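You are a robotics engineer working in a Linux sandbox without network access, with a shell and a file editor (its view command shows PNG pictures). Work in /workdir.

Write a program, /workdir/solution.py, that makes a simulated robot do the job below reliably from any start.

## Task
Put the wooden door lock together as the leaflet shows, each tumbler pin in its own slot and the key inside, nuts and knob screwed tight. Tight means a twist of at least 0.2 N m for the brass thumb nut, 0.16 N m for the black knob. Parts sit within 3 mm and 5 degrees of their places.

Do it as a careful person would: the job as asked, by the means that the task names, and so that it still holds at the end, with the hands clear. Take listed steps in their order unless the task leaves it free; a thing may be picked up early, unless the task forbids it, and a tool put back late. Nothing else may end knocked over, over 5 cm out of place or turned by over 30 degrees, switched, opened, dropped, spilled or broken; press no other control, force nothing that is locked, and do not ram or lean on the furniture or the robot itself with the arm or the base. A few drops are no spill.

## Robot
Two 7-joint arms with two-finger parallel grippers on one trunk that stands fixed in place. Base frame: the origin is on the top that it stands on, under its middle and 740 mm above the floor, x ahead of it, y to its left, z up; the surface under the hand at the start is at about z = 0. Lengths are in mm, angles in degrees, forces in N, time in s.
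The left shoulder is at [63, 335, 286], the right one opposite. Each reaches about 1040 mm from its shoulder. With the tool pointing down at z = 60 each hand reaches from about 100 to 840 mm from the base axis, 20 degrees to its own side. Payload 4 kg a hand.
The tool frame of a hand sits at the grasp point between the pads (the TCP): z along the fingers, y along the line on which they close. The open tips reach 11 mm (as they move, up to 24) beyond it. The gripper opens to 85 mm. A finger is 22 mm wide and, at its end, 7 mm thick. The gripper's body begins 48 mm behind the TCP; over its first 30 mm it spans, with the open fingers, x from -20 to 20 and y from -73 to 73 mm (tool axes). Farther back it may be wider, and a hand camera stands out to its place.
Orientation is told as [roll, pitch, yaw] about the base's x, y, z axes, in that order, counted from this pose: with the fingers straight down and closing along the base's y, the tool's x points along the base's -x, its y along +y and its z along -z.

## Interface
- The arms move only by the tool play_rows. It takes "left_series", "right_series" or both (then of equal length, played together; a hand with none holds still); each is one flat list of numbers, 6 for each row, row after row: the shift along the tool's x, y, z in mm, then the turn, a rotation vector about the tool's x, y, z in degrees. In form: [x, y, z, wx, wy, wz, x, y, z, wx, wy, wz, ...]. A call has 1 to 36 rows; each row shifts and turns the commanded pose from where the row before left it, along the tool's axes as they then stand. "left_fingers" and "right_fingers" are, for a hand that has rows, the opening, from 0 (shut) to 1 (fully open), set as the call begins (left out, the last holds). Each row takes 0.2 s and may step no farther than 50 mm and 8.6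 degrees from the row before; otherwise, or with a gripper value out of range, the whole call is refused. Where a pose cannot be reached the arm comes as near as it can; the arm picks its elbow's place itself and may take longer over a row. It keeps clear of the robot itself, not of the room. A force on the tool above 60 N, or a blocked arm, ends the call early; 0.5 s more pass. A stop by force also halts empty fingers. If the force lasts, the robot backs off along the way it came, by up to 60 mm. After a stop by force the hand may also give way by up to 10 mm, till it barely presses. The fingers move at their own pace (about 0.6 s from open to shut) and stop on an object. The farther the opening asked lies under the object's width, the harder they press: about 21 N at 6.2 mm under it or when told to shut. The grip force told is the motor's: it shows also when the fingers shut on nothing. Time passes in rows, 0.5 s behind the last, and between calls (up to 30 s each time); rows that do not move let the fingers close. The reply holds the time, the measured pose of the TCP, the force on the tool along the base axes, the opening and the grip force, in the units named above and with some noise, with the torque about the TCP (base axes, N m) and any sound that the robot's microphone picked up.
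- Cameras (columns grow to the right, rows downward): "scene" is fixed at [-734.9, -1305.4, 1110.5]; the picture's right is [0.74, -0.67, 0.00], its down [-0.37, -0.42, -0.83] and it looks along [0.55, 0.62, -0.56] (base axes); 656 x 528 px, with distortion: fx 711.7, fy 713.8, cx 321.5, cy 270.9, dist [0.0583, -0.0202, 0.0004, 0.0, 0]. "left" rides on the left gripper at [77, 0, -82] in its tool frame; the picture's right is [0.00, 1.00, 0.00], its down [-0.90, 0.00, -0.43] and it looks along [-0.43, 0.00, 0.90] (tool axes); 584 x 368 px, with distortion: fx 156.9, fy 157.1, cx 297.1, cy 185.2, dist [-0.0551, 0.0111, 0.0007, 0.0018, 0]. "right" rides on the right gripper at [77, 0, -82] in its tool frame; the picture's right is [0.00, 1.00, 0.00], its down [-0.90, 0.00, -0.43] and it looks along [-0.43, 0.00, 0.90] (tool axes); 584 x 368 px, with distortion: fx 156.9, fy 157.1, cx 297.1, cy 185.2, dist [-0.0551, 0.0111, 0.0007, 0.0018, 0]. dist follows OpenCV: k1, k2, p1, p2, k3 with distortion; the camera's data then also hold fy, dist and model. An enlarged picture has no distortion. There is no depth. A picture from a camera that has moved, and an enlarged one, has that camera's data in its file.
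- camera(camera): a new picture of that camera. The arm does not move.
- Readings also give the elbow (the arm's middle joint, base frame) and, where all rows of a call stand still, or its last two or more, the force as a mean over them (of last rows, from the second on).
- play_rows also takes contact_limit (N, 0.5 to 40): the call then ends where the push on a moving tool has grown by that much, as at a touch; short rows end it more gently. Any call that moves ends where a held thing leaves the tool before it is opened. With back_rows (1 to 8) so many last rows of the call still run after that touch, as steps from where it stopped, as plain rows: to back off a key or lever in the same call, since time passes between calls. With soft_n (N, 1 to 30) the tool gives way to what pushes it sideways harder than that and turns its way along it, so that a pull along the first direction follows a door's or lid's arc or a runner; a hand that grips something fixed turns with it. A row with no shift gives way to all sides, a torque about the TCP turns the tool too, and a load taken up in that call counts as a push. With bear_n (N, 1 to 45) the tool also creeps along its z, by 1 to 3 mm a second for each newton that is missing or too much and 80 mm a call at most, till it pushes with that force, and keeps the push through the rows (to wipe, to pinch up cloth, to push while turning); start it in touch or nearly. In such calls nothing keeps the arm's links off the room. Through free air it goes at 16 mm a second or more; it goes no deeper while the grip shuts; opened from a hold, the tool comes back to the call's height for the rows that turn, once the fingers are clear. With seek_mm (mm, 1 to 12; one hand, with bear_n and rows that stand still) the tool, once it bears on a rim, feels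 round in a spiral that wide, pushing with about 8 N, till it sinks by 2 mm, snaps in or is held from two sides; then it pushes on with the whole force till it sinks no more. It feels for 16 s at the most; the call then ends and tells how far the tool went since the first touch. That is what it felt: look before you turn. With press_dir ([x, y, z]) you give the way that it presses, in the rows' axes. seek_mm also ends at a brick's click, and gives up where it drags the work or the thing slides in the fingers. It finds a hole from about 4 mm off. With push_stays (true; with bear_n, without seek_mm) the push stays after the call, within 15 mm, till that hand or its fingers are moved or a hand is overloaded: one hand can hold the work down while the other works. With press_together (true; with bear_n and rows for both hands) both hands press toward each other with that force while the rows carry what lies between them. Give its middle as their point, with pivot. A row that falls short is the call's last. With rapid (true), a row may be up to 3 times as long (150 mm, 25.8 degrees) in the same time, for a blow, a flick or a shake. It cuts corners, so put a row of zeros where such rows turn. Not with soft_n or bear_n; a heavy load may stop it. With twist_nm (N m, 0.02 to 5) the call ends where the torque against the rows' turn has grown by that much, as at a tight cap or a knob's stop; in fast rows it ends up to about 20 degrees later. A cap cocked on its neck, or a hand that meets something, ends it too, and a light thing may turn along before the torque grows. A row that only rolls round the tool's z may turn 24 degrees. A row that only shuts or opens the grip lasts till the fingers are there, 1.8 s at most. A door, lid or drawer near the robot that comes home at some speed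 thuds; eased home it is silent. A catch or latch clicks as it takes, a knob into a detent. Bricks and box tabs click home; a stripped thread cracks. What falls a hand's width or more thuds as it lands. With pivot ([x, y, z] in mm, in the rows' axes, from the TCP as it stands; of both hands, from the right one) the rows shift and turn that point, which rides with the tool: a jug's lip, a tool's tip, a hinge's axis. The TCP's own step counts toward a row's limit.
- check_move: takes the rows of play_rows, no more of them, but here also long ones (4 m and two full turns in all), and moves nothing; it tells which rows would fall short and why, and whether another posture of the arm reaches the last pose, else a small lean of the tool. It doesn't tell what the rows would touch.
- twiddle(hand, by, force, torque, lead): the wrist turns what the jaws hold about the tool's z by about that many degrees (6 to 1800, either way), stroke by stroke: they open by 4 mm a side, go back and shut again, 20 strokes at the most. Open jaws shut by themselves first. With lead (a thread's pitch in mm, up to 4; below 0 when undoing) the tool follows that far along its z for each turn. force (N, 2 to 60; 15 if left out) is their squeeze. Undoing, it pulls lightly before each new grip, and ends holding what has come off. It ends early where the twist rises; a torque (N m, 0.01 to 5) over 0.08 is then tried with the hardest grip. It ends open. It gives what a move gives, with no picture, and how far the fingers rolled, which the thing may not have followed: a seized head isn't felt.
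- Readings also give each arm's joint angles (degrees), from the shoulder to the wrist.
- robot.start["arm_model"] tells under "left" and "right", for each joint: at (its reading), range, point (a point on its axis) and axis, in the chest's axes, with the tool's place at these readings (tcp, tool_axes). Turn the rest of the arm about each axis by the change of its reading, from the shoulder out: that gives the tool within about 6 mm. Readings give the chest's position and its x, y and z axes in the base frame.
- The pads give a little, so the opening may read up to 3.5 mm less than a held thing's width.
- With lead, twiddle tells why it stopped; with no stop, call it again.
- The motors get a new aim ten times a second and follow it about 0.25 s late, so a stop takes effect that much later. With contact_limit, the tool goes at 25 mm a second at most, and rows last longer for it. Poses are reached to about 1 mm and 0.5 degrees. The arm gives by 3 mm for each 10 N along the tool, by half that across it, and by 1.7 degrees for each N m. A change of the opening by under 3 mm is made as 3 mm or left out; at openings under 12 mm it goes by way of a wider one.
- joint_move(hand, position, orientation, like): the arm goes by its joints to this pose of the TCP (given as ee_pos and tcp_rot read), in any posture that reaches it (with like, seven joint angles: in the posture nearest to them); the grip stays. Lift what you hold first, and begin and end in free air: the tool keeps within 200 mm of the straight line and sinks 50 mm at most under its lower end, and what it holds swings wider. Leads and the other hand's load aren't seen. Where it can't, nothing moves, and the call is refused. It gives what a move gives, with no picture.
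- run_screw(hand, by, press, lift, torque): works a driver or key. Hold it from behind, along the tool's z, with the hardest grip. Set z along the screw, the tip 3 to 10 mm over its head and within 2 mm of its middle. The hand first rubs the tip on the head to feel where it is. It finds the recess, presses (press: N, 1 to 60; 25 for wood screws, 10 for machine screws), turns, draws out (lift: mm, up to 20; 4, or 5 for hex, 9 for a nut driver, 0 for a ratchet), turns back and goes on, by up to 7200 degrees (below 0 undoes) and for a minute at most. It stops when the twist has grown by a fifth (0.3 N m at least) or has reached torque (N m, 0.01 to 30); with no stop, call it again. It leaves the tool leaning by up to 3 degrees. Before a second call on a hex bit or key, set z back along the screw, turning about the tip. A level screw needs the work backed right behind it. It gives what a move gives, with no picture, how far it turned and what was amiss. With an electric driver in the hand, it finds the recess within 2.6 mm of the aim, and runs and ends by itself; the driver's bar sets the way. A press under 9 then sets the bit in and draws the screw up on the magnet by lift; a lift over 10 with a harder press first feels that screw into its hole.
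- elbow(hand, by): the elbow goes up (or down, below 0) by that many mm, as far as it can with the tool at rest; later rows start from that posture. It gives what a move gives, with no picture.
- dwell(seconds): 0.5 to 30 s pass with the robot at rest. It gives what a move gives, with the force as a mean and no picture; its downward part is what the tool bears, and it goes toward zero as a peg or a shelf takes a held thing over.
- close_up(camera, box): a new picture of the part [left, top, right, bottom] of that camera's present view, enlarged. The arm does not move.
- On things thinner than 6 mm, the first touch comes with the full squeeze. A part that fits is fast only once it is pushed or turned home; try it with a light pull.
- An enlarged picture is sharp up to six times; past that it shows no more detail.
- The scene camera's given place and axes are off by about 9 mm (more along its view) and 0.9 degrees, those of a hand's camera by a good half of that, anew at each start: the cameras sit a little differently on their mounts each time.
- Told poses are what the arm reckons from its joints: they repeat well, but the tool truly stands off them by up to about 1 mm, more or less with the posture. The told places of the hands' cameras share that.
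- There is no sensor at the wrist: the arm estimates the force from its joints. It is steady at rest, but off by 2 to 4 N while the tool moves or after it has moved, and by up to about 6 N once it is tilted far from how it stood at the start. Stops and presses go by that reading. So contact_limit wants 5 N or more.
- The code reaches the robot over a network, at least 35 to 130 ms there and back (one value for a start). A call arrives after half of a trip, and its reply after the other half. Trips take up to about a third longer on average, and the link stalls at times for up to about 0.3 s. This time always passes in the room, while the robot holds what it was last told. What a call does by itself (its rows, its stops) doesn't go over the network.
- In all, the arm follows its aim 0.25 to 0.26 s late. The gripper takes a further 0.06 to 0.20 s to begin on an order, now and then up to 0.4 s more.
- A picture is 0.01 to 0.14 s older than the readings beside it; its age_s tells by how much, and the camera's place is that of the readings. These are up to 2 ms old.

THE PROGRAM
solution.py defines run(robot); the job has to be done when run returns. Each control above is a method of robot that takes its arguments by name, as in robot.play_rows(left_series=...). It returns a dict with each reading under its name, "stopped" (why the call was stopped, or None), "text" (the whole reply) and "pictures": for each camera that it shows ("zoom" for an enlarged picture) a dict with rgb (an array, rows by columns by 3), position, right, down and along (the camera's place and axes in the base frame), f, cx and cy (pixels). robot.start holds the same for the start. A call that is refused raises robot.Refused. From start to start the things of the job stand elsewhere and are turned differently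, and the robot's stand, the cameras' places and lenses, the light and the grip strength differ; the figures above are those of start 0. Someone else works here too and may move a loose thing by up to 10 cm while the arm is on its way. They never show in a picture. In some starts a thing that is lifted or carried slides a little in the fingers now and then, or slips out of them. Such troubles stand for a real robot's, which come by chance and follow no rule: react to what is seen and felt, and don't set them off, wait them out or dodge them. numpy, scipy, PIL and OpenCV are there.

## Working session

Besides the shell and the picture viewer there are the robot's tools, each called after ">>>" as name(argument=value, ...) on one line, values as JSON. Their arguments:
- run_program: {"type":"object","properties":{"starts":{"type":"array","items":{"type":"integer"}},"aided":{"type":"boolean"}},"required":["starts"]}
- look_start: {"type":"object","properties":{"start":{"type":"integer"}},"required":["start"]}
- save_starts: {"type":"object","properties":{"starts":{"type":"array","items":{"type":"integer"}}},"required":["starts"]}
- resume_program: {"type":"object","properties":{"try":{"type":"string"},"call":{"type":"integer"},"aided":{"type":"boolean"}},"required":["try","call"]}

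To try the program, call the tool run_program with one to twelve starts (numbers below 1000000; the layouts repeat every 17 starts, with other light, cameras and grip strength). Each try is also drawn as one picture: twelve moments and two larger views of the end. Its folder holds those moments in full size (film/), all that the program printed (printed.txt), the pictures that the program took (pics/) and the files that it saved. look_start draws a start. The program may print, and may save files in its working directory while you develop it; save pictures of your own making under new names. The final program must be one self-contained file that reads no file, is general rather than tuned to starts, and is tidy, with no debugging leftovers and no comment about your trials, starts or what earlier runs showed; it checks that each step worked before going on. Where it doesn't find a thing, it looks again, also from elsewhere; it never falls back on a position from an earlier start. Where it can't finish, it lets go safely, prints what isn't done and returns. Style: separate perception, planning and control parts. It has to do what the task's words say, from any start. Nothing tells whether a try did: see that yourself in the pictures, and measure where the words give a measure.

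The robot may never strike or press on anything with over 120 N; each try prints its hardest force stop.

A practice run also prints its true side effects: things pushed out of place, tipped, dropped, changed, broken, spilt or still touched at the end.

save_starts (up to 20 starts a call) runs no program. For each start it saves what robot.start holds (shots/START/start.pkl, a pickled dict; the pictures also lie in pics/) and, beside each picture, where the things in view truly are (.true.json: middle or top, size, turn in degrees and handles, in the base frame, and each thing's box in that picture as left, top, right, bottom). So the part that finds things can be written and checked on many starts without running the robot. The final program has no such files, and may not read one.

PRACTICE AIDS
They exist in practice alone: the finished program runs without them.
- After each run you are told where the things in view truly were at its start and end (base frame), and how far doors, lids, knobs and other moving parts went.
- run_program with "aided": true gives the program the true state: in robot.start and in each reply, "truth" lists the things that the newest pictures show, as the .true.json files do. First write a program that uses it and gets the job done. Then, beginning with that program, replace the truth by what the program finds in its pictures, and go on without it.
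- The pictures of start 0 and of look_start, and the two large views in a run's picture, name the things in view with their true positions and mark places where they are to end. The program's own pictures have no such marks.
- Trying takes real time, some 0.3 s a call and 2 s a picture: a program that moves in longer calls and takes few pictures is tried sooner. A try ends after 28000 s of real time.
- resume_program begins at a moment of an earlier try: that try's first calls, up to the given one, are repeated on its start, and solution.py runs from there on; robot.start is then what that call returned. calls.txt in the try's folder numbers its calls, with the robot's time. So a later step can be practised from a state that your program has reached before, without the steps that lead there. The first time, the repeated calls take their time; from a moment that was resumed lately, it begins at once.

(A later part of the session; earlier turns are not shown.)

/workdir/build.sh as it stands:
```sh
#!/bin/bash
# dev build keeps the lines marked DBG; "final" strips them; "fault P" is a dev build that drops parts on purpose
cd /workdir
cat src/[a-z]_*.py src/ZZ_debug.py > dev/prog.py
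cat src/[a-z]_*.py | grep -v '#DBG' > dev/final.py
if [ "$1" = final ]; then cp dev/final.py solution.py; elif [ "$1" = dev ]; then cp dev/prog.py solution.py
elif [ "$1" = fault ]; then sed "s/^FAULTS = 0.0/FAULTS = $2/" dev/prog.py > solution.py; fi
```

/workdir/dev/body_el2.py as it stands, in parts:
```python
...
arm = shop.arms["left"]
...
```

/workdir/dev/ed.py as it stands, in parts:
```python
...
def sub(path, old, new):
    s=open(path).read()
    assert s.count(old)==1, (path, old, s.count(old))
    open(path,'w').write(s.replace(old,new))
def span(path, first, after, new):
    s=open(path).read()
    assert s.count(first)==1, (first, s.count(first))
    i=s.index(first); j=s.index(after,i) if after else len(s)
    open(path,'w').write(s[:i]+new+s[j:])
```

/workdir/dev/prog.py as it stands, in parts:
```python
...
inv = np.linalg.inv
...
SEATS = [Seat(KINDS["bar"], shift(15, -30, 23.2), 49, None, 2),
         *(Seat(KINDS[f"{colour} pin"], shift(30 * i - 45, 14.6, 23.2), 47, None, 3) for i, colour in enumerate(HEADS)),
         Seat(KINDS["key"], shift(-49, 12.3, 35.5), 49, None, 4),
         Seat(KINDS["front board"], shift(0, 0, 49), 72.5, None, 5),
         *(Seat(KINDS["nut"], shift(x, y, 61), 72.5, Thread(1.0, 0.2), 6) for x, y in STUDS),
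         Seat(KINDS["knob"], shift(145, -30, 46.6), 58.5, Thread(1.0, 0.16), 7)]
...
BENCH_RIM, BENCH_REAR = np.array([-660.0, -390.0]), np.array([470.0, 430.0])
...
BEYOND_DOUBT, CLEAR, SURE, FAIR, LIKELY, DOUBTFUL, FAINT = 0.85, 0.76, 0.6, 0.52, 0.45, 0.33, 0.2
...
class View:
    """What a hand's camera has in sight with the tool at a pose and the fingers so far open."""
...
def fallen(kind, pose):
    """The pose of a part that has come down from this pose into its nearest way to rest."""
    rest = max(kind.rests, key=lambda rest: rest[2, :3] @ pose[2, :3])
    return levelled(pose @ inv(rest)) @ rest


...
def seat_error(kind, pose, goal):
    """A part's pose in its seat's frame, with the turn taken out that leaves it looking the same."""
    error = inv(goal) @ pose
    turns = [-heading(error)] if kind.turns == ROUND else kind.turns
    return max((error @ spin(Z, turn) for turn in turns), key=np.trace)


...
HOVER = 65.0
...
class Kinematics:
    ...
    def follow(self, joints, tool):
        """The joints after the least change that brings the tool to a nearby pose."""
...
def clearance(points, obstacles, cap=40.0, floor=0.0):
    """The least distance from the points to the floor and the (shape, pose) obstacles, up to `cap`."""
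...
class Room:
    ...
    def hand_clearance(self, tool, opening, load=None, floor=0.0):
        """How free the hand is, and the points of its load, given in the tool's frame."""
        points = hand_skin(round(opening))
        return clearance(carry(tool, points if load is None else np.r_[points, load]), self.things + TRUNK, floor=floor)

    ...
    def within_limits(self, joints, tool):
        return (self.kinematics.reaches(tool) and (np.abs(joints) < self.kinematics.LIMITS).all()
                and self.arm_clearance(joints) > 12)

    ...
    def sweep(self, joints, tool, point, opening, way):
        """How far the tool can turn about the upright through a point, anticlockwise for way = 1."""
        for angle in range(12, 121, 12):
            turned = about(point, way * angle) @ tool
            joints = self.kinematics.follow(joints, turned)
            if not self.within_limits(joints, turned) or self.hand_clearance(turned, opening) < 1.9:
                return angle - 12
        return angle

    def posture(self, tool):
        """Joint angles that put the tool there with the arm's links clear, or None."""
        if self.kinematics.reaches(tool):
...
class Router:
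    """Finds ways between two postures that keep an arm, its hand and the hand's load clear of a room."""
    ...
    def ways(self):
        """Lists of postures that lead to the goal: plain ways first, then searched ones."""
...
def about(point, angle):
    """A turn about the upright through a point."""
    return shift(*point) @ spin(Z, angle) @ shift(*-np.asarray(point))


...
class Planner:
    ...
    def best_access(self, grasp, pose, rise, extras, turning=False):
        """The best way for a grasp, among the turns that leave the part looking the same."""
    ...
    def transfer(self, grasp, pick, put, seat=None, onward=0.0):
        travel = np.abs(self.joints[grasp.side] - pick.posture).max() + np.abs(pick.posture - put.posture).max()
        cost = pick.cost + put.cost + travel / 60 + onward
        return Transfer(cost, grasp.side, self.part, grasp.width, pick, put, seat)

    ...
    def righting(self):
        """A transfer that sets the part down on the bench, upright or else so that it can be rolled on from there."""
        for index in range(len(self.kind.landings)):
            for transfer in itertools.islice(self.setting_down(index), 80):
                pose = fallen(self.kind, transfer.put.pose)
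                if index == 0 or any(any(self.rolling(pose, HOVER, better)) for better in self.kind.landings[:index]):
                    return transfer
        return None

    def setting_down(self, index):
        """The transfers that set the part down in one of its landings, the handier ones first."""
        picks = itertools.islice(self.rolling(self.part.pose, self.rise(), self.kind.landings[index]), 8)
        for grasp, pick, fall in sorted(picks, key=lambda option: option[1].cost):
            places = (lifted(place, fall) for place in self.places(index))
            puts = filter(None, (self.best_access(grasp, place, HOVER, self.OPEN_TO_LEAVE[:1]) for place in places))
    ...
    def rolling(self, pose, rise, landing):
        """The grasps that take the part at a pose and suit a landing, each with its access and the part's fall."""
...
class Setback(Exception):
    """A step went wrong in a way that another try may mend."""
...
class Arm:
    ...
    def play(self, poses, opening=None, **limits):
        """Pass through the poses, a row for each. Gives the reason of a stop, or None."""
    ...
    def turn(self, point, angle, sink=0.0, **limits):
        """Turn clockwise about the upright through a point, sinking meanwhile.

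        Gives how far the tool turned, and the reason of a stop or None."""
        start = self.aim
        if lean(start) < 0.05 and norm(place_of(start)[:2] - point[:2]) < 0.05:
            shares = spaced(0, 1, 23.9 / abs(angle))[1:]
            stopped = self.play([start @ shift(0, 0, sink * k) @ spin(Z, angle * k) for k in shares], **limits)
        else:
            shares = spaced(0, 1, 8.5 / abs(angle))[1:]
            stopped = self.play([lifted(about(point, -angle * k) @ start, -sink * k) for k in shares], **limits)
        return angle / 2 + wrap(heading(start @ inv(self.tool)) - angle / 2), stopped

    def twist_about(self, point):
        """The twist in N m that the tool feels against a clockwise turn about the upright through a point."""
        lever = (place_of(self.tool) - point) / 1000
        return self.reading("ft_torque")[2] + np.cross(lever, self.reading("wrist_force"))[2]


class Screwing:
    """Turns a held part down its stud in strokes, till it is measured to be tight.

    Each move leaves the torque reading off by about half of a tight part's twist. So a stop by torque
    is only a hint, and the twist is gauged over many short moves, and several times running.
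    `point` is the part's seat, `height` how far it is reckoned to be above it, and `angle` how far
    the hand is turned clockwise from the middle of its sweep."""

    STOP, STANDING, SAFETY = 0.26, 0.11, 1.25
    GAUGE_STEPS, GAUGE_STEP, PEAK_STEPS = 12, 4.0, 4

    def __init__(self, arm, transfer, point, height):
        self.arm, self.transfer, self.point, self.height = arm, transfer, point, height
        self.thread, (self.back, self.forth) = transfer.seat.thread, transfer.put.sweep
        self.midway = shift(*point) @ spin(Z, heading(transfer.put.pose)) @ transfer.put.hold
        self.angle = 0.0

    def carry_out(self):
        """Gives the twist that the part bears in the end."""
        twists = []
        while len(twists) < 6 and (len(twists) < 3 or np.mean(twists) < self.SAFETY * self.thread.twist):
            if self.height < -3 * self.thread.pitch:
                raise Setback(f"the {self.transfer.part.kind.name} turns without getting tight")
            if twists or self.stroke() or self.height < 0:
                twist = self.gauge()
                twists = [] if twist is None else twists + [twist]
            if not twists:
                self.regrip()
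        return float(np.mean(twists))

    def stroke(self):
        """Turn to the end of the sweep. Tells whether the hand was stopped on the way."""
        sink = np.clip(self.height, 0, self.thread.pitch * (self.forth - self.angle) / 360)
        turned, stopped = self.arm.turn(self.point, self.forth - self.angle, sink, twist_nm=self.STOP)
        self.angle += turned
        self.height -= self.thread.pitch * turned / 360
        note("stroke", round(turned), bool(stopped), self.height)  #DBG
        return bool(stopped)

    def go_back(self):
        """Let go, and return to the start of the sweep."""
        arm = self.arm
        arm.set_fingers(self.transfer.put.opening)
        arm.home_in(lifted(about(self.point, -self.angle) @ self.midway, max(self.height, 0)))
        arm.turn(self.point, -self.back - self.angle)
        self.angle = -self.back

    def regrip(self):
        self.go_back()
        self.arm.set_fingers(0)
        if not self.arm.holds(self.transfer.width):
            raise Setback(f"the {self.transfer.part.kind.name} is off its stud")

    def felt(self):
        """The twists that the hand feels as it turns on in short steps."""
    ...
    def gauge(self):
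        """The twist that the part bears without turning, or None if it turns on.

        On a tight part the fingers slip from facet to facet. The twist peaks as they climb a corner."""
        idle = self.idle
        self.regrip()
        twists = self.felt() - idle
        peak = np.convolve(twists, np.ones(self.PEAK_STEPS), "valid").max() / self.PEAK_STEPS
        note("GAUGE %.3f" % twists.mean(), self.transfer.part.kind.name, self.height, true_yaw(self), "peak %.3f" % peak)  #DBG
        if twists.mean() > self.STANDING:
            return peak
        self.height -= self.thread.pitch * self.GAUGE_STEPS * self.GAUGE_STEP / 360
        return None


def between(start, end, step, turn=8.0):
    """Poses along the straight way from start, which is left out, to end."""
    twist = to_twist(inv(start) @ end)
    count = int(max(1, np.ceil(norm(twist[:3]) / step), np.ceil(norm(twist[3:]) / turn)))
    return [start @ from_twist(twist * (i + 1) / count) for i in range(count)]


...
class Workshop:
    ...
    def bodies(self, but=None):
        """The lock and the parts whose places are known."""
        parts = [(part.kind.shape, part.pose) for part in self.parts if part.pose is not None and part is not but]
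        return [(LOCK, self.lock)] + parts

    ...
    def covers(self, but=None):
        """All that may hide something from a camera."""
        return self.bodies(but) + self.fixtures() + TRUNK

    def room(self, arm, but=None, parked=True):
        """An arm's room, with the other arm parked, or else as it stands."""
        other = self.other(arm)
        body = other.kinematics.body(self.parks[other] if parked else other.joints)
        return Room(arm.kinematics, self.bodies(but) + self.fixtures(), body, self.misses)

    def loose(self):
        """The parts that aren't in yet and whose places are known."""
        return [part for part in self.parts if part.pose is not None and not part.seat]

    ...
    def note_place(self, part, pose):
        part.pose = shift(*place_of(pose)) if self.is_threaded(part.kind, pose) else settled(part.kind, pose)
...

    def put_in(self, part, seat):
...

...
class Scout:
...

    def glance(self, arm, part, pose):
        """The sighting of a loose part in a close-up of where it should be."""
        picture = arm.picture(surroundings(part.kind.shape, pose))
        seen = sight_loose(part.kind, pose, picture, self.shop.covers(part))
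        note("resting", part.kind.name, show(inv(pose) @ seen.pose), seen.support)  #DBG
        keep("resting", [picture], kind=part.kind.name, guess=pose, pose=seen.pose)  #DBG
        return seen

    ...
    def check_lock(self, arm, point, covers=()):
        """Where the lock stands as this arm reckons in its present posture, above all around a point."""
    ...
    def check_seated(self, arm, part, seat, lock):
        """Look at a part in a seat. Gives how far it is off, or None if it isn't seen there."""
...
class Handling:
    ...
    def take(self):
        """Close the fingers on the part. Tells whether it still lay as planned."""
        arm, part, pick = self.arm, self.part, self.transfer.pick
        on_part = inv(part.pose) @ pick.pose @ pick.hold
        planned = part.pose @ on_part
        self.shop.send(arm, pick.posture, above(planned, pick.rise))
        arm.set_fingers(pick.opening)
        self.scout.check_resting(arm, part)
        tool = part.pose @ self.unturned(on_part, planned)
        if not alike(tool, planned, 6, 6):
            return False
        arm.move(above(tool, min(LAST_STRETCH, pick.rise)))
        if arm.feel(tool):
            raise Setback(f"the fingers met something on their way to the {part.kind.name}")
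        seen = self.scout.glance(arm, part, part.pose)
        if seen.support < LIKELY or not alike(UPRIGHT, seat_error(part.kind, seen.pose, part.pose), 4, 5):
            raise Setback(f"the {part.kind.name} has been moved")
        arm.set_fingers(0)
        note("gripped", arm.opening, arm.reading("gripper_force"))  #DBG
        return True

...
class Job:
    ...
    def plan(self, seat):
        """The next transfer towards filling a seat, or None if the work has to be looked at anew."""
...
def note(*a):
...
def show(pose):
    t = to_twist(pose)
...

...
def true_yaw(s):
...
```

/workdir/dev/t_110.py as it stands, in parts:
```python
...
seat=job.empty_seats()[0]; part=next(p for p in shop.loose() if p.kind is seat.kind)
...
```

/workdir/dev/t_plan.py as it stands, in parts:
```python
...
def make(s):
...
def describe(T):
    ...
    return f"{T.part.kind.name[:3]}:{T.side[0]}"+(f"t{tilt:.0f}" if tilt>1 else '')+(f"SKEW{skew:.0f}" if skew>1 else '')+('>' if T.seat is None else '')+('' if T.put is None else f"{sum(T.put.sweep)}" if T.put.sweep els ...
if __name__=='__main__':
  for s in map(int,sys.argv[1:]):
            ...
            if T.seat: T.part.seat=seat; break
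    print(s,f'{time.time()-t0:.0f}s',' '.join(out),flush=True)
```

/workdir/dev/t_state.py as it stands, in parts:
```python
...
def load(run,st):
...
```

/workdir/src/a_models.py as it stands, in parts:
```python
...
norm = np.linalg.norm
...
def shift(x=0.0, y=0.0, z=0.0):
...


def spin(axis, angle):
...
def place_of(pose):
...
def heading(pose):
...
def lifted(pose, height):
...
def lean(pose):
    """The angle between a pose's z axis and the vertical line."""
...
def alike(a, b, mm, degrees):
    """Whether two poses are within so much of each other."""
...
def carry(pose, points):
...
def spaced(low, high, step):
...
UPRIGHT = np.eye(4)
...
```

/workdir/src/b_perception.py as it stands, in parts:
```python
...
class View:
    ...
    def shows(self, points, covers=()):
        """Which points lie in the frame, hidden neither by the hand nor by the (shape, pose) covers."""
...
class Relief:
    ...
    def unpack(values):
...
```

```bash
cd /workdir && sed -n 225,404p src/a_models.py
```

```text
        """Directions all round the body, and for each the starts and ends of dashes along the edges seen from there.

        Edges that run as few others do get more dashes."""
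        sides, dashes = all_round(300), []
        for side in sides:
            points, directions = self.edges_from(self.middle + 260 * side)
            shares = np.cumsum((np.abs(directions @ side) < 0.9) / norm(directions @ directions.T, axis=1))
            chosen = np.searchsorted(shares / shares[-1], (np.arange(72) + 0.5) / 72)
            dashes.append((np.r_[points[chosen], (points + directions)[chosen]] - self.middle).T)
        return np.float32(sides.T), np.float32(dashes)


STUDS = [(88.2 * i, 59.15 * j) for i, j in ((-1, 1), (1, -1), (1, 1), (-1, -1))]
LOCK = Shape(
    boxes=[(-150, 150, -95, 95, 0, 15), (-105, 105, -75, 75, 15, 23.2),
           (-72.2, 72.2, -75, -45.7, 23.2, 31.3), (-72.2, 72.2, 62.75, 75, 23.2, 49),
           (72.2, 105, -75, -45.7, 23.2, 49), (-105, -72.2, -75, -45.7, 23.2, 49),
           (72.2, 105, -14.3, 75, 23.2, 49), (-105, -72.2, 40.3, 75, 23.2, 49),
           (-105, -72.2, -14.3, -7.2, 23.2, 49), (-105, -72.2, -7.2, 40.3, 23.2, 35.5)]
    + [(max(x - 7.33, -72.2) if x > -60 else -72.2, x + 7.33 if x < 60 else 72.2, -14.3, 62.75, 23.2, 31.3)
       for x in range(-60, 61, 30)],
    drums=[(x, y, 2.9, 49, 72.5) for x, y in STUDS],
    holes=[(135.7 * i, 80.3 * j, 3.9, 15) for i in (1, -1) for j in (1, -1)], step=4.0)
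PLATE, CASE = Shape(LOCK.boxes[:1]), Shape(LOCK.boxes[1:])
BAR_STUD = (130.0, 0.0)
BAR = Shape(
    boxes=[(-150, 150, -15, 5, 0, 23.4), (-150, -68.6, 5, 15, 0, 23.4), (38.6, 150, 5, 15, 0, 23.4)]
    + [(x - 6.4, x + 6.4, 5, 15, 0, 23.4) for x in (-45, -15, 15)],
    drums=[(*BAR_STUD, 2.5, 23.4, 35.3)], step=4.0)
HEADS = {"red": 14, "cream": 26, "black": 8, "yellow": 20}
PINS = {colour: Shape(boxes=[(-7, 7, -38, y, 0, 11.8), (-7, 7, y, 38, 0, 24)], step=2.5)
        for colour, y in HEADS.items()}
KEY = Shape(
    boxes=[(-119.5, -74.8, -25.9, 8, 0, 11.2), (-74.8, 119.5, -17.7, 0, 0, 11.2)]
    + [(30 * i - 2.0, 30 * i + 9.6, 0, y, 0, 11.2) for i, y in enumerate(HEADS.values())])
BOARD = Shape(boxes=[(-105, 105, -75, 75, 0, 12), (-50, 50, -13, 13, 12, 29)],
              holes=[(x, y, 4.25, 12) for x, y in STUDS], step=4.0)
NUT = Shape(drums=[(0, 0, 8, 0, 5), (0, 0, 12.75, 5, 14)], holes=[(0, 0, 3.15, 0), (0, 0, 3.15, 14)], step=2.0)
KNOB = Shape(drums=[(0, 0, 9.9, 0, 16.3), (0, 0, 14, 16.3, 28), (0, 0, 10, 28, 32)], holes=[(0, 0, 2.7, 0)], step=2.0)

# A grip on an upright part: where the fingers go, the headings of their closing line, the width
# there, and the height of their tips.
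Grip = namedtuple("Grip", "x y yaws width floor")
# A grip for a part that lies any way up: its closing line, its width, and points of the faces it takes.
Pinch = namedtuple("Pinch", "axis width face")
# A kind of part. `turns` leave it looking the same, and `rests` are the ways it can lie, upright first.
# `landings` are the ways to set it down, the best first; from an unsteady one it falls into the nearest rest.
# Its tint is how it differs from the bench in log brightness, red over green and green over blue:
# the usual values and how far they stray.
Kind = namedtuple("Kind", "name shape grips turns tint rests landings pinches")
# A part's place in the lock's frame, the height at which its underside enters, its thread if it has
# one, and its step in the leaflet.
Seat = namedtuple("Seat", "kind pose rim thread step")
# A thread's pitch, and the twist in N m from which it counts as tight.
Thread = namedtuple("Thread", "pitch twist")

ROUND = tuple(range(0, 360, 15))
UPRIGHT = np.eye(4)


def rests_of(shape, *rolls):
    """The poses of a shape on the bench: upright, and rolled over in these ways."""
    return [UPRIGHT] + [shift(*-carry(roll, shape.core).mean(0)[:2], -carry(roll, shape.skin)[:, 2].min()) @ roll
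                        for roll in rolls]


def pinch(axis, x, y, z):
    """The pinch along an axis on the block between these bounds."""
    bounds = np.array([x, y, z], float)
    face = [[(low + high) / 2] if along else spaced(low + 1, high - 1, 2) for (low, high), along in zip(bounds, axis)]
    return Pinch(axis, np.ptp(axis @ bounds), grid(*face))


def board_kind(tint):
    pinches = [pinch(Y, (x - 8, x + 8), (-13, 13), (14, 29)) for x in (0, 25, -25)]
    return Kind("front board", BOARD, [Grip(0, 0, (0,), 26, 14.5)], (0, 180), tint, [UPRIGHT], [UPRIGHT], pinches)


def bar_kind(tint):
    on_stud_and_end = spin(Y, -2.4) @ spin(X, 180)
    pinches = [pinch(Y, (x - 6, x + 6), (-15, 15), (0, 23.4)) for x in (15, -15, -45, 50)]
    pinches += [pinch(Z, (x - 6, x + 6), (-15, 15), (0, 23.4)) for x in (15, -15, -45, 50)]
    return Kind("bar", BAR, [Grip(x, 0, (0, 180), 30, 11.5) for x in (15, -15)], (0,), tint,
                rests_of(BAR, spin(X, 90), spin(X, -90), on_stud_and_end),
                rests_of(BAR, *(spin(X, roll) for roll in (35, -35, 90, -90, 122, -122, 180))), pinches)


def key_kind(tint):
    blocks = [((-110, -94), (-25.9, 8)), ((-30, -14), (-17.7, 0)), ((-60, -44), (-17.7, 0))]
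    pinches = [pinch(axis, x, y, (0, 11.2)) for axis in (Y, Z) for x, y in blocks]
    grips = [Grip(-102, -9, (0, 180), 34, 2.5), Grip(-22, -8.85, (0, 180), 17.7, 2.5)]
    landings = rests_of(KEY, spin(X, 42), spin(X, -42), spin(Y, 33), spin(X, 180))
    return Kind("key", KEY, grips, (0,), tint, rests_of(KEY, spin(X, 180)), landings, pinches)


def pin_kind(colour, tint):
    shape, head = PINS[colour], HEADS[colour]
    grips = [Grip(0, min(32, head / 2 + 19), (90, 270), 14, 16), Grip(0, -15, (90, 270), 14, 2.5),
             Grip(0, 0, (0, 180), 76, 2.5)]
    on_head = spin(Y, 180) @ spin(X, -np.degrees(np.arctan2(12.2, 38 + head)))
    rests = rests_of(shape, spin(Y, 90), spin(Y, -90), on_head)
    blocks = [((-15, -3), (0, 11.8)), ((26, 38), (0, 24)), ((-38, -26), (0, 11.8))]
    pinches = [pinch(Y, (-7, 7), (-38, 38), (0, 11.8))]
    pinches += [pinch(axis, (-7, 7), y, z) for y, z in blocks for axis in (X, Z)]
    landings = rests[:3] + rests_of(shape, spin(X, 40), spin(X, -40), on_head)[1:]
    return Kind(f"{colour} pin", shape, grips, (0,), tint, rests, landings, pinches)


def round_kind(name, shape, floor, tint):
    *_, radius, low, high = shape.drums[shape.drums[:, 2].argmax()]
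    rests = rests_of(shape, spin(Y, 90), spin(Y, 180))
    pinches = [Pinch(Y, 2 * radius, grid([0], [0], spaced(low, high, 0.5))),
               pinch(Z, (-7, 7), (-7, 7), (0, shape.high[2]))]
    return Kind(name, shape, [Grip(0, 0, (0,), 2 * radius, floor)], ROUND, tint, rests, rests, pinches)


KINDS = {kind.name: kind for kind in (
    board_kind(((0.33, 0.21, 0.17), (0.35, 0.1, 0.12))),
    bar_kind(((-0.06, 0.19, 0.01), (0.35, 0.12, 0.16))),
    key_kind(((0.64, 0.03, 0.15), (0.45, 0.12, 0.14))),
    pin_kind("yellow", ((0.6, 0.07, 0.6), (0.45, 0.17, 0.33))),
    pin_kind("red", ((-0.18, 0.54, 0.0), (0.5, 0.26, 0.2))),
    pin_kind("cream", ((0.75, -0.05, 0.04), (0.45, 0.14, 0.16))),
    pin_kind("black", ((-0.25, -0.04, -0.13), (0.55, 0.1, 0.14))),
    round_kind("nut", NUT, 2.5, ((0.5, 0.0, 0.55), (0.8, 0.24, 0.6))),
    round_kind("knob", KNOB, 14.0, ((-0.2, -0.04, -0.13), (0.5, 0.1, 0.15))))}
SEATS = [Seat(KINDS["bar"], shift(15, -30, 23.2), 49, None, 2),
         *(Seat(KINDS[f"{colour} pin"], shift(30 * i - 45, 14.6, 23.2), 47, None, 3) for i, colour in enumerate(HEADS)),
         Seat(KINDS["key"], shift(-49, 12.3, 35.5), 49, None, 4),
         Seat(KINDS["front board"], shift(0, 0, 49), 72.5, None, 5),
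         *(Seat(KINDS["nut"], shift(x, y, 61), 72.5, Thread(1.0, 0.2), 6) for x, y in STUDS),
         Seat(KINDS["knob"], shift(145, -30, 46.6), 58.5, Thread(1.0, 0.16), 7)]
STEPS = {seat.kind.name: seat.step for seat in SEATS}

SHEET = Shape(boxes=[(-210, 210, 2, 297, -1.5, 0)], step=6.0)
LEAFLET = Shape(boxes=[(-212, 212, 0, 299, -150, 1)])
LEAFLET_LEAN = spin(X, 62)
LEAFLET_DEPTH = 205.0
# Two corners of the bench that the lock's base is fixed to, in the lock's frame. Beyond the first is the floor.
BENCH_RIM, BENCH_REAR = np.array([-660.0, -390.0]), np.array([470.0, 430.0])
TRUNK = [(Shape(boxes=[(-112, 78, -33, 33, 85, 120)],
                drums=[(15, 0, 48, 0, 90), (60, 330, 50, 0, 335), (60, -330, 50, 0, 335)]), np.eye(4)),
         (Shape(drums=[(0, 0, 22, 0, 900)]), shift(10, 0, 110) @ spin(Y, -15.5))]
CAMERA_CASE = Shape(boxes=[(45, 103, -25, 25, -125, -74)])


def finger_reach(opening):
    """How far the fingertips stand beyond the tool's point at this opening."""
    return float(np.interp(opening, (14, 30, 45, 60, 85), (24.0, 23.6, 21.9, 18.9, 11.1)))


class Part:
    """One part of the kit, with its pose if that is known, its seat if it is in one, and where it was last sought."""

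    def __init__(self, kind):
        self.kind = kind
        self.pose = self.seat = self.lost_at = None


@functools.lru_cache(maxsize=None)
def hand_shape(opening):
    """Fingers, knuckles, body and camera of a hand, in the tool's frame."""
    gap, tip = opening / 2, finger_reach(opening)
    finger = [(11, gap, gap + 7.2, tip - 38, tip), (11, gap, gap + 12, tip - 38, tip - 6),
              (11, gap, gap + 13.8, tip - 38, tip - 10), (14, gap + 2, gap + 22, tip - 50, tip - 33),
              (18, min(gap, 24), gap / 2 + 44, -56, tip - 46), (20, 8, gap / 3 + 60, -85, -52)]
    boxes = [(-half, half, *sorted((side * y0, side * y1)), z0, z1)
             for half, y0, y1, z0, z1 in finger for side in (1, -1)]
    boxes += [(-30, 30, -42, 42, -90, -56), (-55, 45, -45, 45, -175, -80), (45, 88, -46, 46, -178, -148)]
    return Shape(boxes=boxes, step=2.0)


@functools.lru_cache(maxsize=None)
def hand_outline(opening):
    """The hand with a margin round it, within which its own edges could be taken for a part's."""
    boxes = hand_shape(opening).boxes.copy()
    inner = np.abs(boxes[:, 1]).argmin(1)
    for box, side in zip(boxes[:10], inner):
        box[1, side] = np.sign(box[1].sum()) * min(abs(box[1, side]), opening / 2)
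    return Shape(boxes=boxes + (-1.6, 1.6))
```

```bash
cd /workdir && grep -h "blocked" runs/*/log.txt runs/*/printed.txt | sed -E 's/^ *[0-9.]+ #[0-9]+ +//; s/row [0-9]+/row N/; s/\[.*//' | sort | uniq -c | sort -rn | head; cat dev/ed.py; cp -r src dev/src_038; sed -n 331,352p runs/038_start107/log.txt | cut -c1-200; sed -n '/^class View/,/^class /p' src/b_perception.py | head -60
```

```text
      9 play left stopped in row N (left hand): the arm was blocked; the commanded pose is now the measured one 
      8 SETBACK the left arm was stopped: stopped in row N (left hand): the arm was blocked; the commanded pose is now the measured one 
      7 Trying again: the left arm was stopped: stopped in row N (left hand): the arm was blocked; the commanded pose is now the measured one.
      6 play left stopped in row N (left hand): the arm was blocked (upper arm on something outside); the commanded pose is now the measured one 
      2 jm 
      1 the left arm was stopped: stopped in row N (left hand): the arm was blocked; the commanded pose is now the measured one
      1 STOP stopped in row N (left hand): the arm was blocked (upper arm on something outside); the commanded pose is now the measured one
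      1 FAILED the left arm was stopped: stopped in row N (left hand): the arm was blocked; the commanded pose is now the measured one
      1 349.7 
a,b,c,d,e=[f'/workdir/src/{n}.py' for n in ('a_models','b_perception','c_planning','d_control','e_job')]
def sub(path, old, new):
    s=open(path).read()
    assert s.count(old)==1, (path, old, s.count(old))
    open(path,'w').write(s.replace(old,new))
def span(path, first, after, new):
    s=open(path).read()
    assert s.count(first)==1, (first, s.count(first))
    i=s.index(first); j=s.index(after,i) if after else len(s)
    open(path,'w').write(s[:i]+new+s[j:])
  862.2 #568 CHECK nut [0.50 -0.25 0.53 | 0.01 0.01 0.00] 1.0
  862.2 #568 kept 095_check
  862.2 #568 PLAN nut left  tilt 0.0 (0, 0, np.float64(35.5), [120, 120]) 20.85 45.5
  889.3 #572 resting nut [-1.51 -0.35 0.02 | 0.05 0.00 0.02] 0.98
  889.3 #572 kept 096_resting
  892.7 #575 resting nut [0.00 0.00 0.00 | 0.00 0.00 -0.00] 0.0
  892.7 #575 kept 097_resting
  892.7 #575 SETBACK Setback('the nut has been moved') [624.40 109.40 25.90 | -127.28 127.28 0.22] 45.5
  899.3 #581 resting nut [-0.01 -0.16 0.12 | 0.04 0.01 -0.00] 0.87
  899.3 #581 kept 098_resting
  899.3 #581 HUNT nut [624.74 108.71 7.12 | 0.04 0.01 -0.00] 0.87 []
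  899.3 #581 PLAN nut left  tilt 0.0 (0, 0, np.float64(35.5), [120, 120]) 19.36 45.5
  916.5 #584 resting nut [0.01 0.19 0.05 | 0.05 0.00 -0.04] 1.0
  916.5 #584 kept 099_resting
  919.9 #587 resting nut [-0.00 -0.00 0.00 | 0.00 0.00 0.00] 0.0
  919.9 #587 kept 100_resting
  919.9 #587 SETBACK Setback('the nut has been moved') [625.10 108.90 25.70 | -127.28 127.28 0.22] 45.2
  926.4 #593 resting nut [-0.20 -0.34 0.13 | 0.03 0.01 -0.02] 0.88
  926.4 #593 kept 101_resting
  926.4 #593 HUNT nut [624.55 108.56 7.13 | 0.03 0.01 -0.06] 0.88 []
  926.4 #593 PLAN nut left  tilt 12.0 (12, 0, np.float64(35.5), [120, 108]) 23.65 45.5
  943.6 #596 resting nut [0.30 0.17 -0.04 | 0.04 0.01 -0.03] 0.98
class View:
    """What a hand's camera has in sight with the tool at a pose and the fingers so far open."""

    def __init__(self, camera, tool, opening):
        self.camera, self.lens, self.tool, self.hand = camera, camera.lens, tool, hand_outline(round(opening))
        self.opening = opening  #DBG

    @property
    def eye(self):
        return self.tool @ self.camera.mount

    def project(self, points):
        return self.lens.project(carry(inv(self.eye), points))

    def scale(self, point):
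        """Pixels to the millimetre at this point."""
        return self.lens.focal[0] / max(carry(inv(self.eye), point)[2], 30.0)

    def shows(self, points, covers=()):
        """Which points lie in the frame, hidden neither by the hand nor by the (shape, pose) covers."""
        local = carry(inv(self.eye), points)
        pixels = self.lens.project(local)
        shown = (local[:, 2] > 20) & (pixels > 3).all(1) & (pixels < self.lens.size - 4).all(1)
        for shape, pose in ((self.hand, self.tool), *covers):
            back = inv(pose)
            shown[shown] = ~shape.hides(carry(back, place_of(self.eye)), carry(back, points[shown]))
        return shown


class Picture(View):
```

```bash
cd /workdir/dev && grep -n "core" ../src/a_models.py ../src/b_perception.py | head; sed -n '/^def sight_loose/,/^def /p' ../src/b_perception.py; cat > t_hid.py <<'EOF'
from t_state import *
import os,re
out=[]
for run in ('038_start107','038_start104','038_start110','038_start113'):
    lines=open(f'/workdir/runs/{run}/log.txt').read().split('\n')
    sts=sorted(int(os.path.basename(f)[:4]) for f in glob.glob(f'/workdir/runs/{run}/st/*[0-9].pkl'))
    for i,l in enumerate(lines):
        if ' resting ' in l and ('gripped' in lines[i+2] or 'has been moved' in lines[i+2]):
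            n=int(l.split()[1][1:]); d=pickle.load(open(f'/workdir/runs/{run}/k/{lines[i+1].split()[-1]}.pkl','rb'))
            job,_=load(run,'%04d'%max(s for s in sts if s<n)); shop=job.shop
            part=min((p for p in shop.parts if p.kind.name==d['kind'] and p.pose is not None),key=lambda p:norm(place_of(p.pose)-place_of(d['guess'])))
            pic=unpack(d['pictures'][0]); 
            sh=pic.shows(carry(d['guess'],part.kind.shape.core+2*Z),shop.bodies(part)).mean()
            sh0=pic.shows(carry(d['guess'],part.kind.shape.core+2*Z),[]).mean()
            print(run,n,d['kind'],round(sh,2),round(sh0,2),l.split()[-1])
EOF
OMP_NUM_THREADS=1 python t_hid.py | sort -k5 -n | awk '{print}' | sort -t' ' -k1,1 | head -70
```

```text
../src/a_models.py:209:    def core(self):
../src/a_models.py:287:    return [UPRIGHT] + [shift(*-carry(roll, shape.core).mean(0)[:2], -carry(roll, shape.skin)[:, 2].min()) @ roll
../src/b_perception.py:255:    def outline_scorer(self, shape, rest, turns):
../src/b_perception.py:256:        """The yaws to try for a shape that lies as in `rest`, and a function that scores them at given cells.
../src/b_perception.py:258:        Its four sides are scored apart, so that one strong edge counts for less than a faint outline."""
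../src/b_perception.py:272:        def scores_at(cells):
../src/b_perception.py:278:        return yaws, scores_at
../src/b_perception.py:282:        (yaws, scores_at), cells, leads = self.outline_scorer(shape, rest, turns), np.argwhere(allowed), []
../src/b_perception.py:285:        best = np.concatenate([scores_at(batch).max(0) for batch in batches(cells, BATCH)])
../src/b_perception.py:287:        scores = scores_at(cells)
def sight_loose(kind, guess, picture, covers):
    """A part near a guessed pose: at the same height and slant, or else tipped a little."""
    middle = shift(*carry(guess, kind.shape.core).mean(0))
    best = resting = fit(kind.shape, guess, [picture], RESTING, (6, 3, 1.5, 0.7), covers, middle)
    swing = min(22.0, 900 / kind.shape.radius / 2)
    for roll, pitch in grid((0, -swing, swing), (0, -swing, swing)):
        if best.support > (CLEAR if best is resting else 0.9):
            break
        start = middle @ spin((roll, pitch, 0), 1.0) @ inv(middle) @ guess
        seen = fit(kind.shape, start, [picture], UNBOUND, (8, 5, 3, 1.5, 0.7), covers, middle)
        if seen.support > max(best.support, resting.support + 0.12) and abs(gap_to(kind, seen.pose, covers)) < 3.5:
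            best = seen
    if best is not resting:
        flat = fit(kind.shape, fallen(kind, best.pose), [picture], RESTING, (4, 2, 1, 0.7), covers, middle)
        if flat.support > best.support - 0.12 and gap_to(kind, flat.pose, covers) > -3.5:
            return flat
    return best


def in_seat(error):
038_start104 100 cream pin 1.0 1.0 0.99
038_start104 119 cream pin 1.0 1.0 0.97
038_start104 143 black pin 1.0 1.0 0.9
038_start104 167 yellow pin 1.0 1.0 0.93
038_start104 199 key 0.63 0.63 0.71
038_start104 236 front board 0.75 0.75 0.81
038_start104 263 nut 1.0 1.0 1.0
038_start104 430 nut 1.0 1.0 1.0
038_start104 47 bar 0.83 0.83 0.86
038_start104 581 nut 1.0 1.0 1.0
038_start104 733 nut 1.0 1.0 0.98
038_start104 74 red pin 1.0 1.0 0.98
038_start104 885 knob 1.0 1.0 0.88
038_start107 1138 knob 1.0 1.0 0.83
038_start107 123 black pin 1.0 1.0 0.8
038_start107 1253 knob 1.0 1.0 0.97
038_start107 1271 knob 1.0 1.0 0.88
038_start107 148 yellow pin 1.0 1.0 0.98
038_start107 182 key 0.63 0.63 0.78
038_start107 216 front board 0.58 0.58 0.74
038_start107 243 nut 1.0 1.0 0.98
038_start107 424 nut 1.0 1.0 1.0
038_start107 47 bar 0.65 0.65 0.88
038_start107 575 nut 0.02 1.0 0.0
038_start107 587 nut 0.02 1.0 0.0
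038_start107 599 nut 1.0 1.0 0.96
038_start107 72 red pin 1.0 1.0 0.92
038_start107 865 nut 1.0 1.0 1.0
038_start107 98 cream pin 1.0 1.0 0.86
038_start110 114 bar 0.99 0.99 0.98
038_start110 132 bar 0.99 0.99 0.98
038_start110 150 bar 0.98 0.98 0.98
038_start110 168 bar 0.99 0.99 0.98
038_start110 186 bar 0.98 0.98 0.95
038_start110 204 bar 0.99 0.99 0.95
038_start110 222 bar 0.99 0.99 0.92
038_start110 240 bar 0.99 0.99 0.99
038_start110 258 bar 0.99 0.99 0.99
038_start110 276 bar 0.98 0.98 0.96
038_start110 294 bar 0.99 0.99 0.96
038_start110 312 bar 0.99 0.99 0.98
038_start110 330 bar 0.99 0.99 0.95
038_start110 348 bar 0.99 0.99 0.92
038_start110 366 bar 0.98 0.98 0.98
038_start110 384 bar 0.98 0.98 0.98
038_start110 402 bar 0.98 0.98 0.96
038_start110 81 bar 0.9 0.9 0.85
038_start110 96 bar 0.98 0.98 0.99
038_start113 120 black pin 1.0 1.0 0.9
038_start113 145 yellow pin 1.0 1.0 1.0
038_start113 178 key 0.63 0.63 0.09
038_start113 221 key 0.63 0.63 0.76
038_start113 256 front board 0.71 0.71 0.75
038_start113 281 nut 1.0 1.0 1.0
038_start113 44 bar 0.62 0.62 0.9
038_start113 462 nut 1.0 1.0 1.0
038_start113 656 nut 1.0 1.0 1.0
038_start113 69 red pin 1.0 1.0 1.0
038_start113 807 nut 1.0 1.0 1.0
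038_start113 93 cream pin 1.0 1.0 1.0
038_start113 979 knob 1.0 1.0 0.9
```

```bash
cd /workdir/dev && cat > e13a.py <<'EOF'
from ed import *
sub(d,'''        """Turn clockwise about the upright through a point, sinking meanwhile.

        Gives how far the tool turned, and the reason of a stop or None."""
        start = self.aim
        if lean(start) < 0.05 and norm(place_of(start)[:2] - point[:2]) < 0.05:
            shares = spaced(0, 1, 23.9 / abs(angle))[1:]
            stopped = self.play([start @ shift(0, 0, sink * k) @ spin(Z, angle * k) for k in shares], **limits)
        else:
            shares = spaced(0, 1, 8.5 / abs(angle))[1:]
            stopped = self.play([lifted(about(point, -angle * k) @ start, -sink * k) for k in shares], **limits)
        return''','''        """Turn clockwise about the upright through a point, sinking meanwhile.

        The rows are short, since the arm swings its elbow out where the wrist alone can't keep up.
        Gives how far the tool turned, and the reason of a stop or None."""
        start = self.aim
        if lean(start) < 0.05 and norm(place_of(start)[:2] - point[:2]) < 0.05:
            shares = spaced(0, 1, 12 / abs(angle))[1:]
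            stopped = self.play([start @ shift(0, 0, sink * k) @ spin(Z, angle * k) for k in shares], **limits)
        else:
            shares = spaced(0, 1, 7 / abs(angle))[1:]
            stopped = self.play([lifted(about(point, -angle * k) @ start, -sink * k) for k in shares], **limits)
        if stopped and "on something outside" in stopped:
            raise Setback(f"the {self.side} arm was stopped: {stopped}")
        return''')
sub(c,'''        """How far the tool can turn about the upright through a point, anticlockwise for way = 1."""
        for angle in range(12, 121, 12):
            turned = about(point, way * angle) @ tool
            joints = self.kinematics.follow(joints, turned)
            if not self.within_limits(joints, turned) or self.hand_clearance(turned, opening) < 1.9:
                return angle - 12
''','''        """How far the tool can turn about the upright through a point, anticlockwise for way = 1.

        It ends where a joint would have to race, as with a nearly straight wrist."""
        for angle in range(12, 121, 12):
            turned, before = about(point, way * angle) @ tool, joints
            joints = self.kinematics.follow(joints, turned)
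            steady = np.abs(joints - before).max() < 18
            if not (steady and self.within_limits(joints, turned) and self.hand_clearance(turned, opening) > 1.9):
                return angle - 12
''')
span(d,'''    STOP, STANDING, SAFETY = 0.26, 0.11, 1.25''','''    def stroke(self):''','''    STOP, STANDING, TURNING, SAFETY = 0.26, 0.11, 0.11, 1.25
    GAUGE_STEPS, GAUGE_STEP, PEAK_STEPS = 12, 4.0, 4

    def __init__(self, arm, transfer, point, height):
        self.arm, self.transfer, self.point, self.height = arm, transfer, point, height
        self.thread, (self.back, self.forth) = transfer.seat.thread, transfer.put.sweep
        self.midway = shift(*point) @ spin(Z, heading(transfer.put.pose)) @ transfer.put.hold
        self.angle = 0.0

    def carry_out(self):
        """Gives the twist that the part bears in the end. Where a gauging leaves a doubt, another stroke follows."""
        peaks, standing = [], 0
        while len(peaks) < 8 and (standing < 3 or np.mean(peaks) < self.SAFETY * self.thread.twist):
            if self.height < -3 * self.thread.pitch and not peaks:
                raise Setback(f"the {self.transfer.part.kind.name} turns without getting tight")
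            mean, peak = self.gauge() if standing or self.stroke() or self.height < 0 else (0.0, 0.0)
            peaks = peaks + [peak] if (mean + peak) / 2 > self.TURNING else []
            standing = standing + 1 if mean > self.STANDING else 0
            if not standing and len(peaks) < 8:
                self.regrip()
        return float(np.mean(peaks))

''')
span(d,'''        """The twist that the part bears without turning, or None if it turns on.''','''

def between(''','''        """The mean and the peak of the twist that the part puts up against the hand.

        On a tight part the fingers slip from facet to facet. The twist peaks as they climb a corner."""
        idle = self.idle
        self.regrip()
        twists = self.felt() - idle
        peak = np.convolve(twists, np.ones(self.PEAK_STEPS), "valid").max() / self.PEAK_STEPS
        note("GAUGE %.3f" % twists.mean(), self.transfer.part.kind.name, self.height, true_yaw(self), "peak %.3f" % peak)  #DBG
        if twists.mean() < self.STANDING:
            self.height -= self.thread.pitch * self.GAUGE_STEPS * self.GAUGE_STEP / 360
        return twists.mean(), peak
''')
sub(d,'''        twists = []
        for _ in range(self.GAUGE_STEPS):
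            self.angle += self.arm.turn(self.point, self.GAUGE_STEP)[0]
            twists.append(self.arm.twist_about(self.point))
''','''        twists = []
        widths = []  #DBG
        for _ in range(self.GAUGE_STEPS):
            self.angle += self.arm.turn(self.point, self.GAUGE_STEP)[0]
            twists.append(self.arm.twist_about(self.point))
            widths.append(self.arm.opening)  #DBG
        note("   widths", np.array(widths), self.arm.joints.round())  #DBG
''')
sub(e,'''        seen = self.scout.glance(arm, part, part.pose)
        if seen.support < LIKELY or not alike(UPRIGHT, seat_error(part.kind, seen.pose, part.pose), 4, 5):
            raise Setback(f"the {part.kind.name} has been moved")
''','''        if self.scout.share_in_sight(arm, part) > 0.4:
            seen = self.scout.glance(arm, part, part.pose)
            if seen.support < LIKELY or not alike(UPRIGHT, seat_error(part.kind, seen.pose, part.pose), 4, 5):
                raise Setback(f"the {part.kind.name} has been moved")
''')
sub(e,'''    def glance(self, arm, part, pose):''','''    def share_in_sight(self, arm, part):
        """How much of a part the arm's camera has in sight."""
        view = View(arm.camera, arm.tool, arm.opening)
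        return view.shows(carry(part.pose, part.kind.shape.core + 2 * Z), self.shop.bodies(part)).mean()

    def glance(self, arm, part, pose):''')
sub(e,'''        arm = self.arm
        view, lock, doubtful = View(arm.camera, arm.tool, arm.opening), self.check_lock(arm, middle), []
        for part in [part for part in shop.parts if part.seat]:
            if view.shows(carry(part.pose, part.kind.shape.core + 2 * Z), shop.bodies(part)).mean() > 0.15:
                error = self.check_seated(arm, part, part.seat, lock)
''','''        lock, doubtful = self.check_lock(self.arm, middle), []
        for part in [part for part in shop.parts if part.seat]:
            if self.share_in_sight(self.arm, part) > 0.15:
                error = self.check_seated(self.arm, part, part.seat, lock)
''')
sub(c,'''            for transfer in itertools.islice(self.setting_down(index), 80):
                pose = fallen(self.kind, transfer.put.pose)
                if index == 0 or any(any(self.rolling(pose, HOVER, better)) for better in self.kind.landings[:index]):
                    return transfer
        return None
''','''            for transfer in itertools.islice(self.setting_down(index), 80):
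                if self.leads_on(fallen(self.kind, transfer.put.pose), index):
                    return transfer
        return None

    def leads_on(self, pose, index):
        """Whether a part that has been set down in one of its landings can be taken on to a better one, or in."""
        if index == 0:
            return any(self.best_access(grasp, pose, HOVER, self.OPEN_TO_TAKE[:3]) for grasp in self.grasps)
        return any(any(self.rolling(pose, HOVER, better)) for better in self.kind.landings[:index])
''')
EOF
python e13a.py && cd .. && ./build.sh && cd dev && grep -n "def spaced" -A4 ../src/a_models.py && (OMP_NUM_THREADS=1 python t_110.py ../runs/038_start110/st/0089.pkl | tail -8; OMP_NUM_THREADS=1 python t_chain.py 038_start110 0089 038_start110 0108)
```

```text
95:def spaced(low, high, step):
96-    return np.linspace(low, high, max(2, int(np.ceil((high - low) / step)) + 1))
97-
98-
99-def batches(items, size):
[100.26 -114.68 -0.05 | 0.00 0.00 89.98] 20
[100.26 -114.68 -0.05 | -0.00 -0.00 -90.02] 20
taking []
seating [('left', 0.0), ('left', 0.0), ('left', 0.0), ('left', 0.0), ('right', 0.0), ('right', 0.0), ('right', 0.0), ('right', 0.0), ('left', 1.5), ('left', 1.5), ('left', 1.5), ('right', 1.5), ('right', 1.5), ('right', 1.5), ('right', 1.5), ('left', 1.5), ('left', 1.5), ('left', 1.5), ('right', 1.5), ('right', 1.5), ('right', 1.5), ('right', 1.5), ('left', 3.1), ('left', 3.1), ('right', 3.1), ('right', 3.1), ('left', 3.1), ('left', 3.1), ('right', 3.1), ('right', 3.1), ('left', 4.4), ('left', 4.4), ('right', 4.4), ('right', 4.4), ('left', 5.6), ('left', 5.6), ('right', 5.6), ('right', 5.6)]
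direct None 0.0
relay None 0.0
skewed None 0.6
righting ('left', np.float64(25.47207703271107), '[170.32 60.29 -0.05 | 0.00 0.00 89.98]') 0.7
038_start110 0089
  bar l t20>20 w30+20 L0 c25| [170.  60.  -0.] [ 75.  35.   0. 106.   6.  58.  11.] 3 way 2 top 156 0s | way 1 top 93 0s
  bar r t0>0 w30+20 L0 c3| [605. -35.  23.] [ 29.  49.   0.  64.   0.  67. -29.] 0 way 1 top 100 0s | way 2 top 161 0s
038_start110 0108
  bar l t20>20 w30+20 L0 c25| [170.  60.  -0.] [ 75.  35.   0. 106.   6.  58.  11.] 3 way 1 top 93 0s | way 2 top 114 0s
  bar r t0>0 w30+20 L0 c3| [605. -35.  23.] [ 29.  49.   0.  64.   0.  67. -29.] 0 way 1 top 100 0s | way 2 top 161 0s
```

```bash
cd /workdir/dev && python - <<'EOF'
from ed import *
sub(d,'''            if not standing and len(peaks) < 8:
''','''            if not standing:
''')
EOF
cd .. && ./build.sh && cd dev && cat > t_mc.py <<'EOF'
from t_plan import *
import copy
def way_ok(shop,arm,a,b,opening,load):
    return next(Router(shop.room(arm),a,b,opening,load).ways(),None) is not None
def displaced(shop,part,rng):
    for _ in range(200):
        r=rng.uniform(40,100); a=rng.uniform(0,2*np.pi)
        pose=shift(r*np.cos(a),r*np.sin(a))@about(place_of(part.pose),rng.uniform(-25,25))@part.pose
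        pts=carry(pose,part.kind.shape.skin); loc=carry(inv(shop.lock),pts)[:,:2]
        if (loc>BENCH_RIM+5).all() and (loc<BENCH_REAR).all() and clearance(pts,shop.covers(part),70,-np.inf)>3: return pose
    return part.pose
def chain(job,seat):
    shop=job.shop; out=[]
    for _ in range(8):
        try: T=job.plan(seat)
        except Setback as e: return False,out+[f'!!{e}']
        if T is None: continue
        arm=shop.arms[T.side]; out.append(describe(T))
        ok=way_ok(shop,arm,shop.parks[arm],T.pick.posture,85,None); pose,T.part.pose=T.part.pose,None
        ok2=T.put is None or way_ok(shop,arm,T.pick.posture,T.put.posture,T.width,carry(inv(T.pick.hold),T.part.kind.shape.skin))
        T.part.pose=pose
        if not(ok and ok2):
            out.append(f'NOWAY{int(ok)}{int(ok2)}'); shop.misses.append(T.pick.pose@T.pick.hold); continue
        if T.seat: shop.put_in(T.part,seat); return True,out
        shop.note_place(T.part,fallen(T.part.kind,(T.put or T.pick).pose))
    return False,out
if __name__=='__main__':
  seed=int(sys.argv[1]); rng=np.random.default_rng(seed)
  for rep in range(int(sys.argv[2])):
    for s in range(17):
        job=make(s); shop=job.shop; job.scout.recover=lambda *a:None; job.scout.review=lambda:None; t0=time.time(); line=[]
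        for seat in SEATS:
            cand=[p for p in shop.loose() if p.kind is seat.kind]
            for p in cand[:1] if len(cand)>1 else cand: shop.note_place(p,displaced(shop,p,rng))
            before=[(p.kind.name,p.pose,next((i for i,q in enumerate(SEATS) if q is p.seat),None)) for p in shop.parts]
            ok,out=chain(job,seat)
            if not ok or len(out)>2:
                name=f'mc/{seed}_{rep}_{s}_{seat.kind.name.replace(" ","")}.pkl'; pickle.dump((s,before),open(name,'wb'))
                print('  ','ok' if ok else 'FAIL',name,show(before[shop.parts.index(cand[0])][1]),' '.join(out),flush=True)
            if not ok: shop.put_in(cand[0],seat)
            line.append('+'.join(out))
        print(s,f'{time.time()-t0:.0f}s',' '.join(line),flush=True)
EOF
mkdir -p mc; (OMP_NUM_THREADS=1 python t_mc.py 1 4 > mc/log1.txt 2>&1 &) ; (OMP_NUM_THREADS=1 python t_mc.py 2 4 > mc/log2.txt 2>&1 &); sleep 420; cat mc/log1.txt mc/log2.txt | cut -c1-260
```

```text
0 49s bar:l red:l(r6) cre:r(r4) bla:l(r4) yel:l(r4) key:l fro:rt12 nut:r240 nut:rt12168 nut:r240 nut:lt25180 kno:r240
1 53s bar:r red:lt12 cre:l(r4) bla:l(r4) yel:lt12(r4) key:l fro:lt45SKEW12>+fro:lt45 nut:l240 nut:r240 nut:l240 nut:rt25240 kno:rt25144
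2 40s bar:lt12 red:rt25 cre:l(r4) bla:l(r4) yel:l(r4) key:l fro:r nut:l240 nut:l240 nut:r240 nut:r240 kno:l240
3 54s bar:l red:lt25 cre:lt12>(o9)+cre:l(r4) bla:l(r4) yel:lt12(r4) key:lt12 fro:r nut:l240 nut:l240 nut:r240 nut:lt12240 kno:lt12132
   ok mc/1_0_4_creampin.pkl [-134.04 -136.39 0.00 | 0.00 0.00 -32.18] cre:lt12(r4) NOWAY01 cre:lt12(r4) NOWAY01 cre:r(r4)
4 82s bar:r red:l(r6) cre:lt12(r4)+NOWAY01+cre:lt12(r4)+NOWAY01+cre:r(r4) bla:l(r4) yel:l(r4) key:r fro:rt12 nut:l240 nut:r240 nut:r240 nut:lt12240 kno:l240
5 56s bar:rt25>+bar:r red:r(r6) cre:rt12>(o9)+cre:l(r4) bla:l(r4) yel:l(r4) key:r fro:rt25 nut:l240 nut:r240 nut:l240 nut:lt3596(o9) kno:rt12132
   ok mc/1_0_6_bar.pkl [75.63 -39.29 0.00 | 0.00 0.00 77.97] bar:lt12SKEW24> bar:lt12SKEW12> bar:lt12
   FAIL mc/1_0_6_nut.pkl [741.81 366.80 0.00 | 0.00 0.00 -9.06] !!no hand gets at the nut
6 47s bar:lt12SKEW24>+bar:lt12SKEW12>+bar:lt12 red:l(r6) cre:l(r4) bla:l(r4) yel:r(r4) key:r fro:rt55SKEW36>+fro:rt55 nut:l240 nut:rt12240 nut:l240 !!no hand gets at the nut kno:rt35132
7 39s bar:l red:l(r6) cre:lt12(r4) bla:l(r4) yel:r(r4) key:lt12 fro:r nut:r240 nut:rt12168 nut:r240 nut:r240 kno:r240
0 47s bar:l red:l(r6) cre:l(r4) bla:l(r4) yel:r(r4) key:r>(o6)+key:l fro:r nut:r240 nut:rt12168 nut:r240(o14) nut:lt25180 kno:rt12228
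1 50s bar:r red:r(r6) cre:lt25>(o9)+cre:l(r4) bla:l(r4) yel:r(r4) key:lt12 fro:lt55SKEW36>+fro:lt55 nut:l240 nut:r240 nut:lt12228 nut:rt12240 kno:rt12132
2 45s bar:lt12 red:r(r6) cre:l(r4) bla:r>(o9)+bla:l(r4) yel:l(r4) key:l fro:r nut:l240 nut:l240 nut:l240 nut:r240 kno:l240
3 59s bar:l red:rt25>+red:l(r6) cre:l(r4) bla:l(r4) yel:l(r4) key:r>+key:l fro:r nut:l240 nut:l240 nut:r240 nut:l240 kno:lt12240
4 59s bar:r red:lt25 cre:l>+cre:l(r4) bla:l(o14)(r4) yel:l(r4) key:r fro:rt25 nut:l240 nut:r240 nut:r240 nut:lt25240 kno:lt12228
   ok mc/2_0_5_knob.pkl [-49.11 90.92 0.00 | 0.00 0.00 49.15] kno:rt25144 NOWAY10 kno:rt25144 NOWAY10 kno:rt25144(o14) NOWAY00 kno:rt25144(o14) NOWAY00 kno:rt25144(o9)
5 117s bar:r red:r(r6) cre:l(r4) bla:l(r4) yel:l(r4) key:r fro:rt25 nut:l240 nut:r240 nut:l240 nut:lt25240 kno:rt25144+NOWAY10+kno:rt25144+NOWAY10+kno:rt25144(o14)+NOWAY00+kno:rt25144(o14)+NOWAY00+kno:rt25144(o9)
   ok mc/2_0_6_bar.pkl [83.41 -13.38 0.00 | 0.00 0.00 86.98] bar:lt25SKEW36> bar:lt25SKEW12> bar:lt25SKEW12> bar:lt25
```

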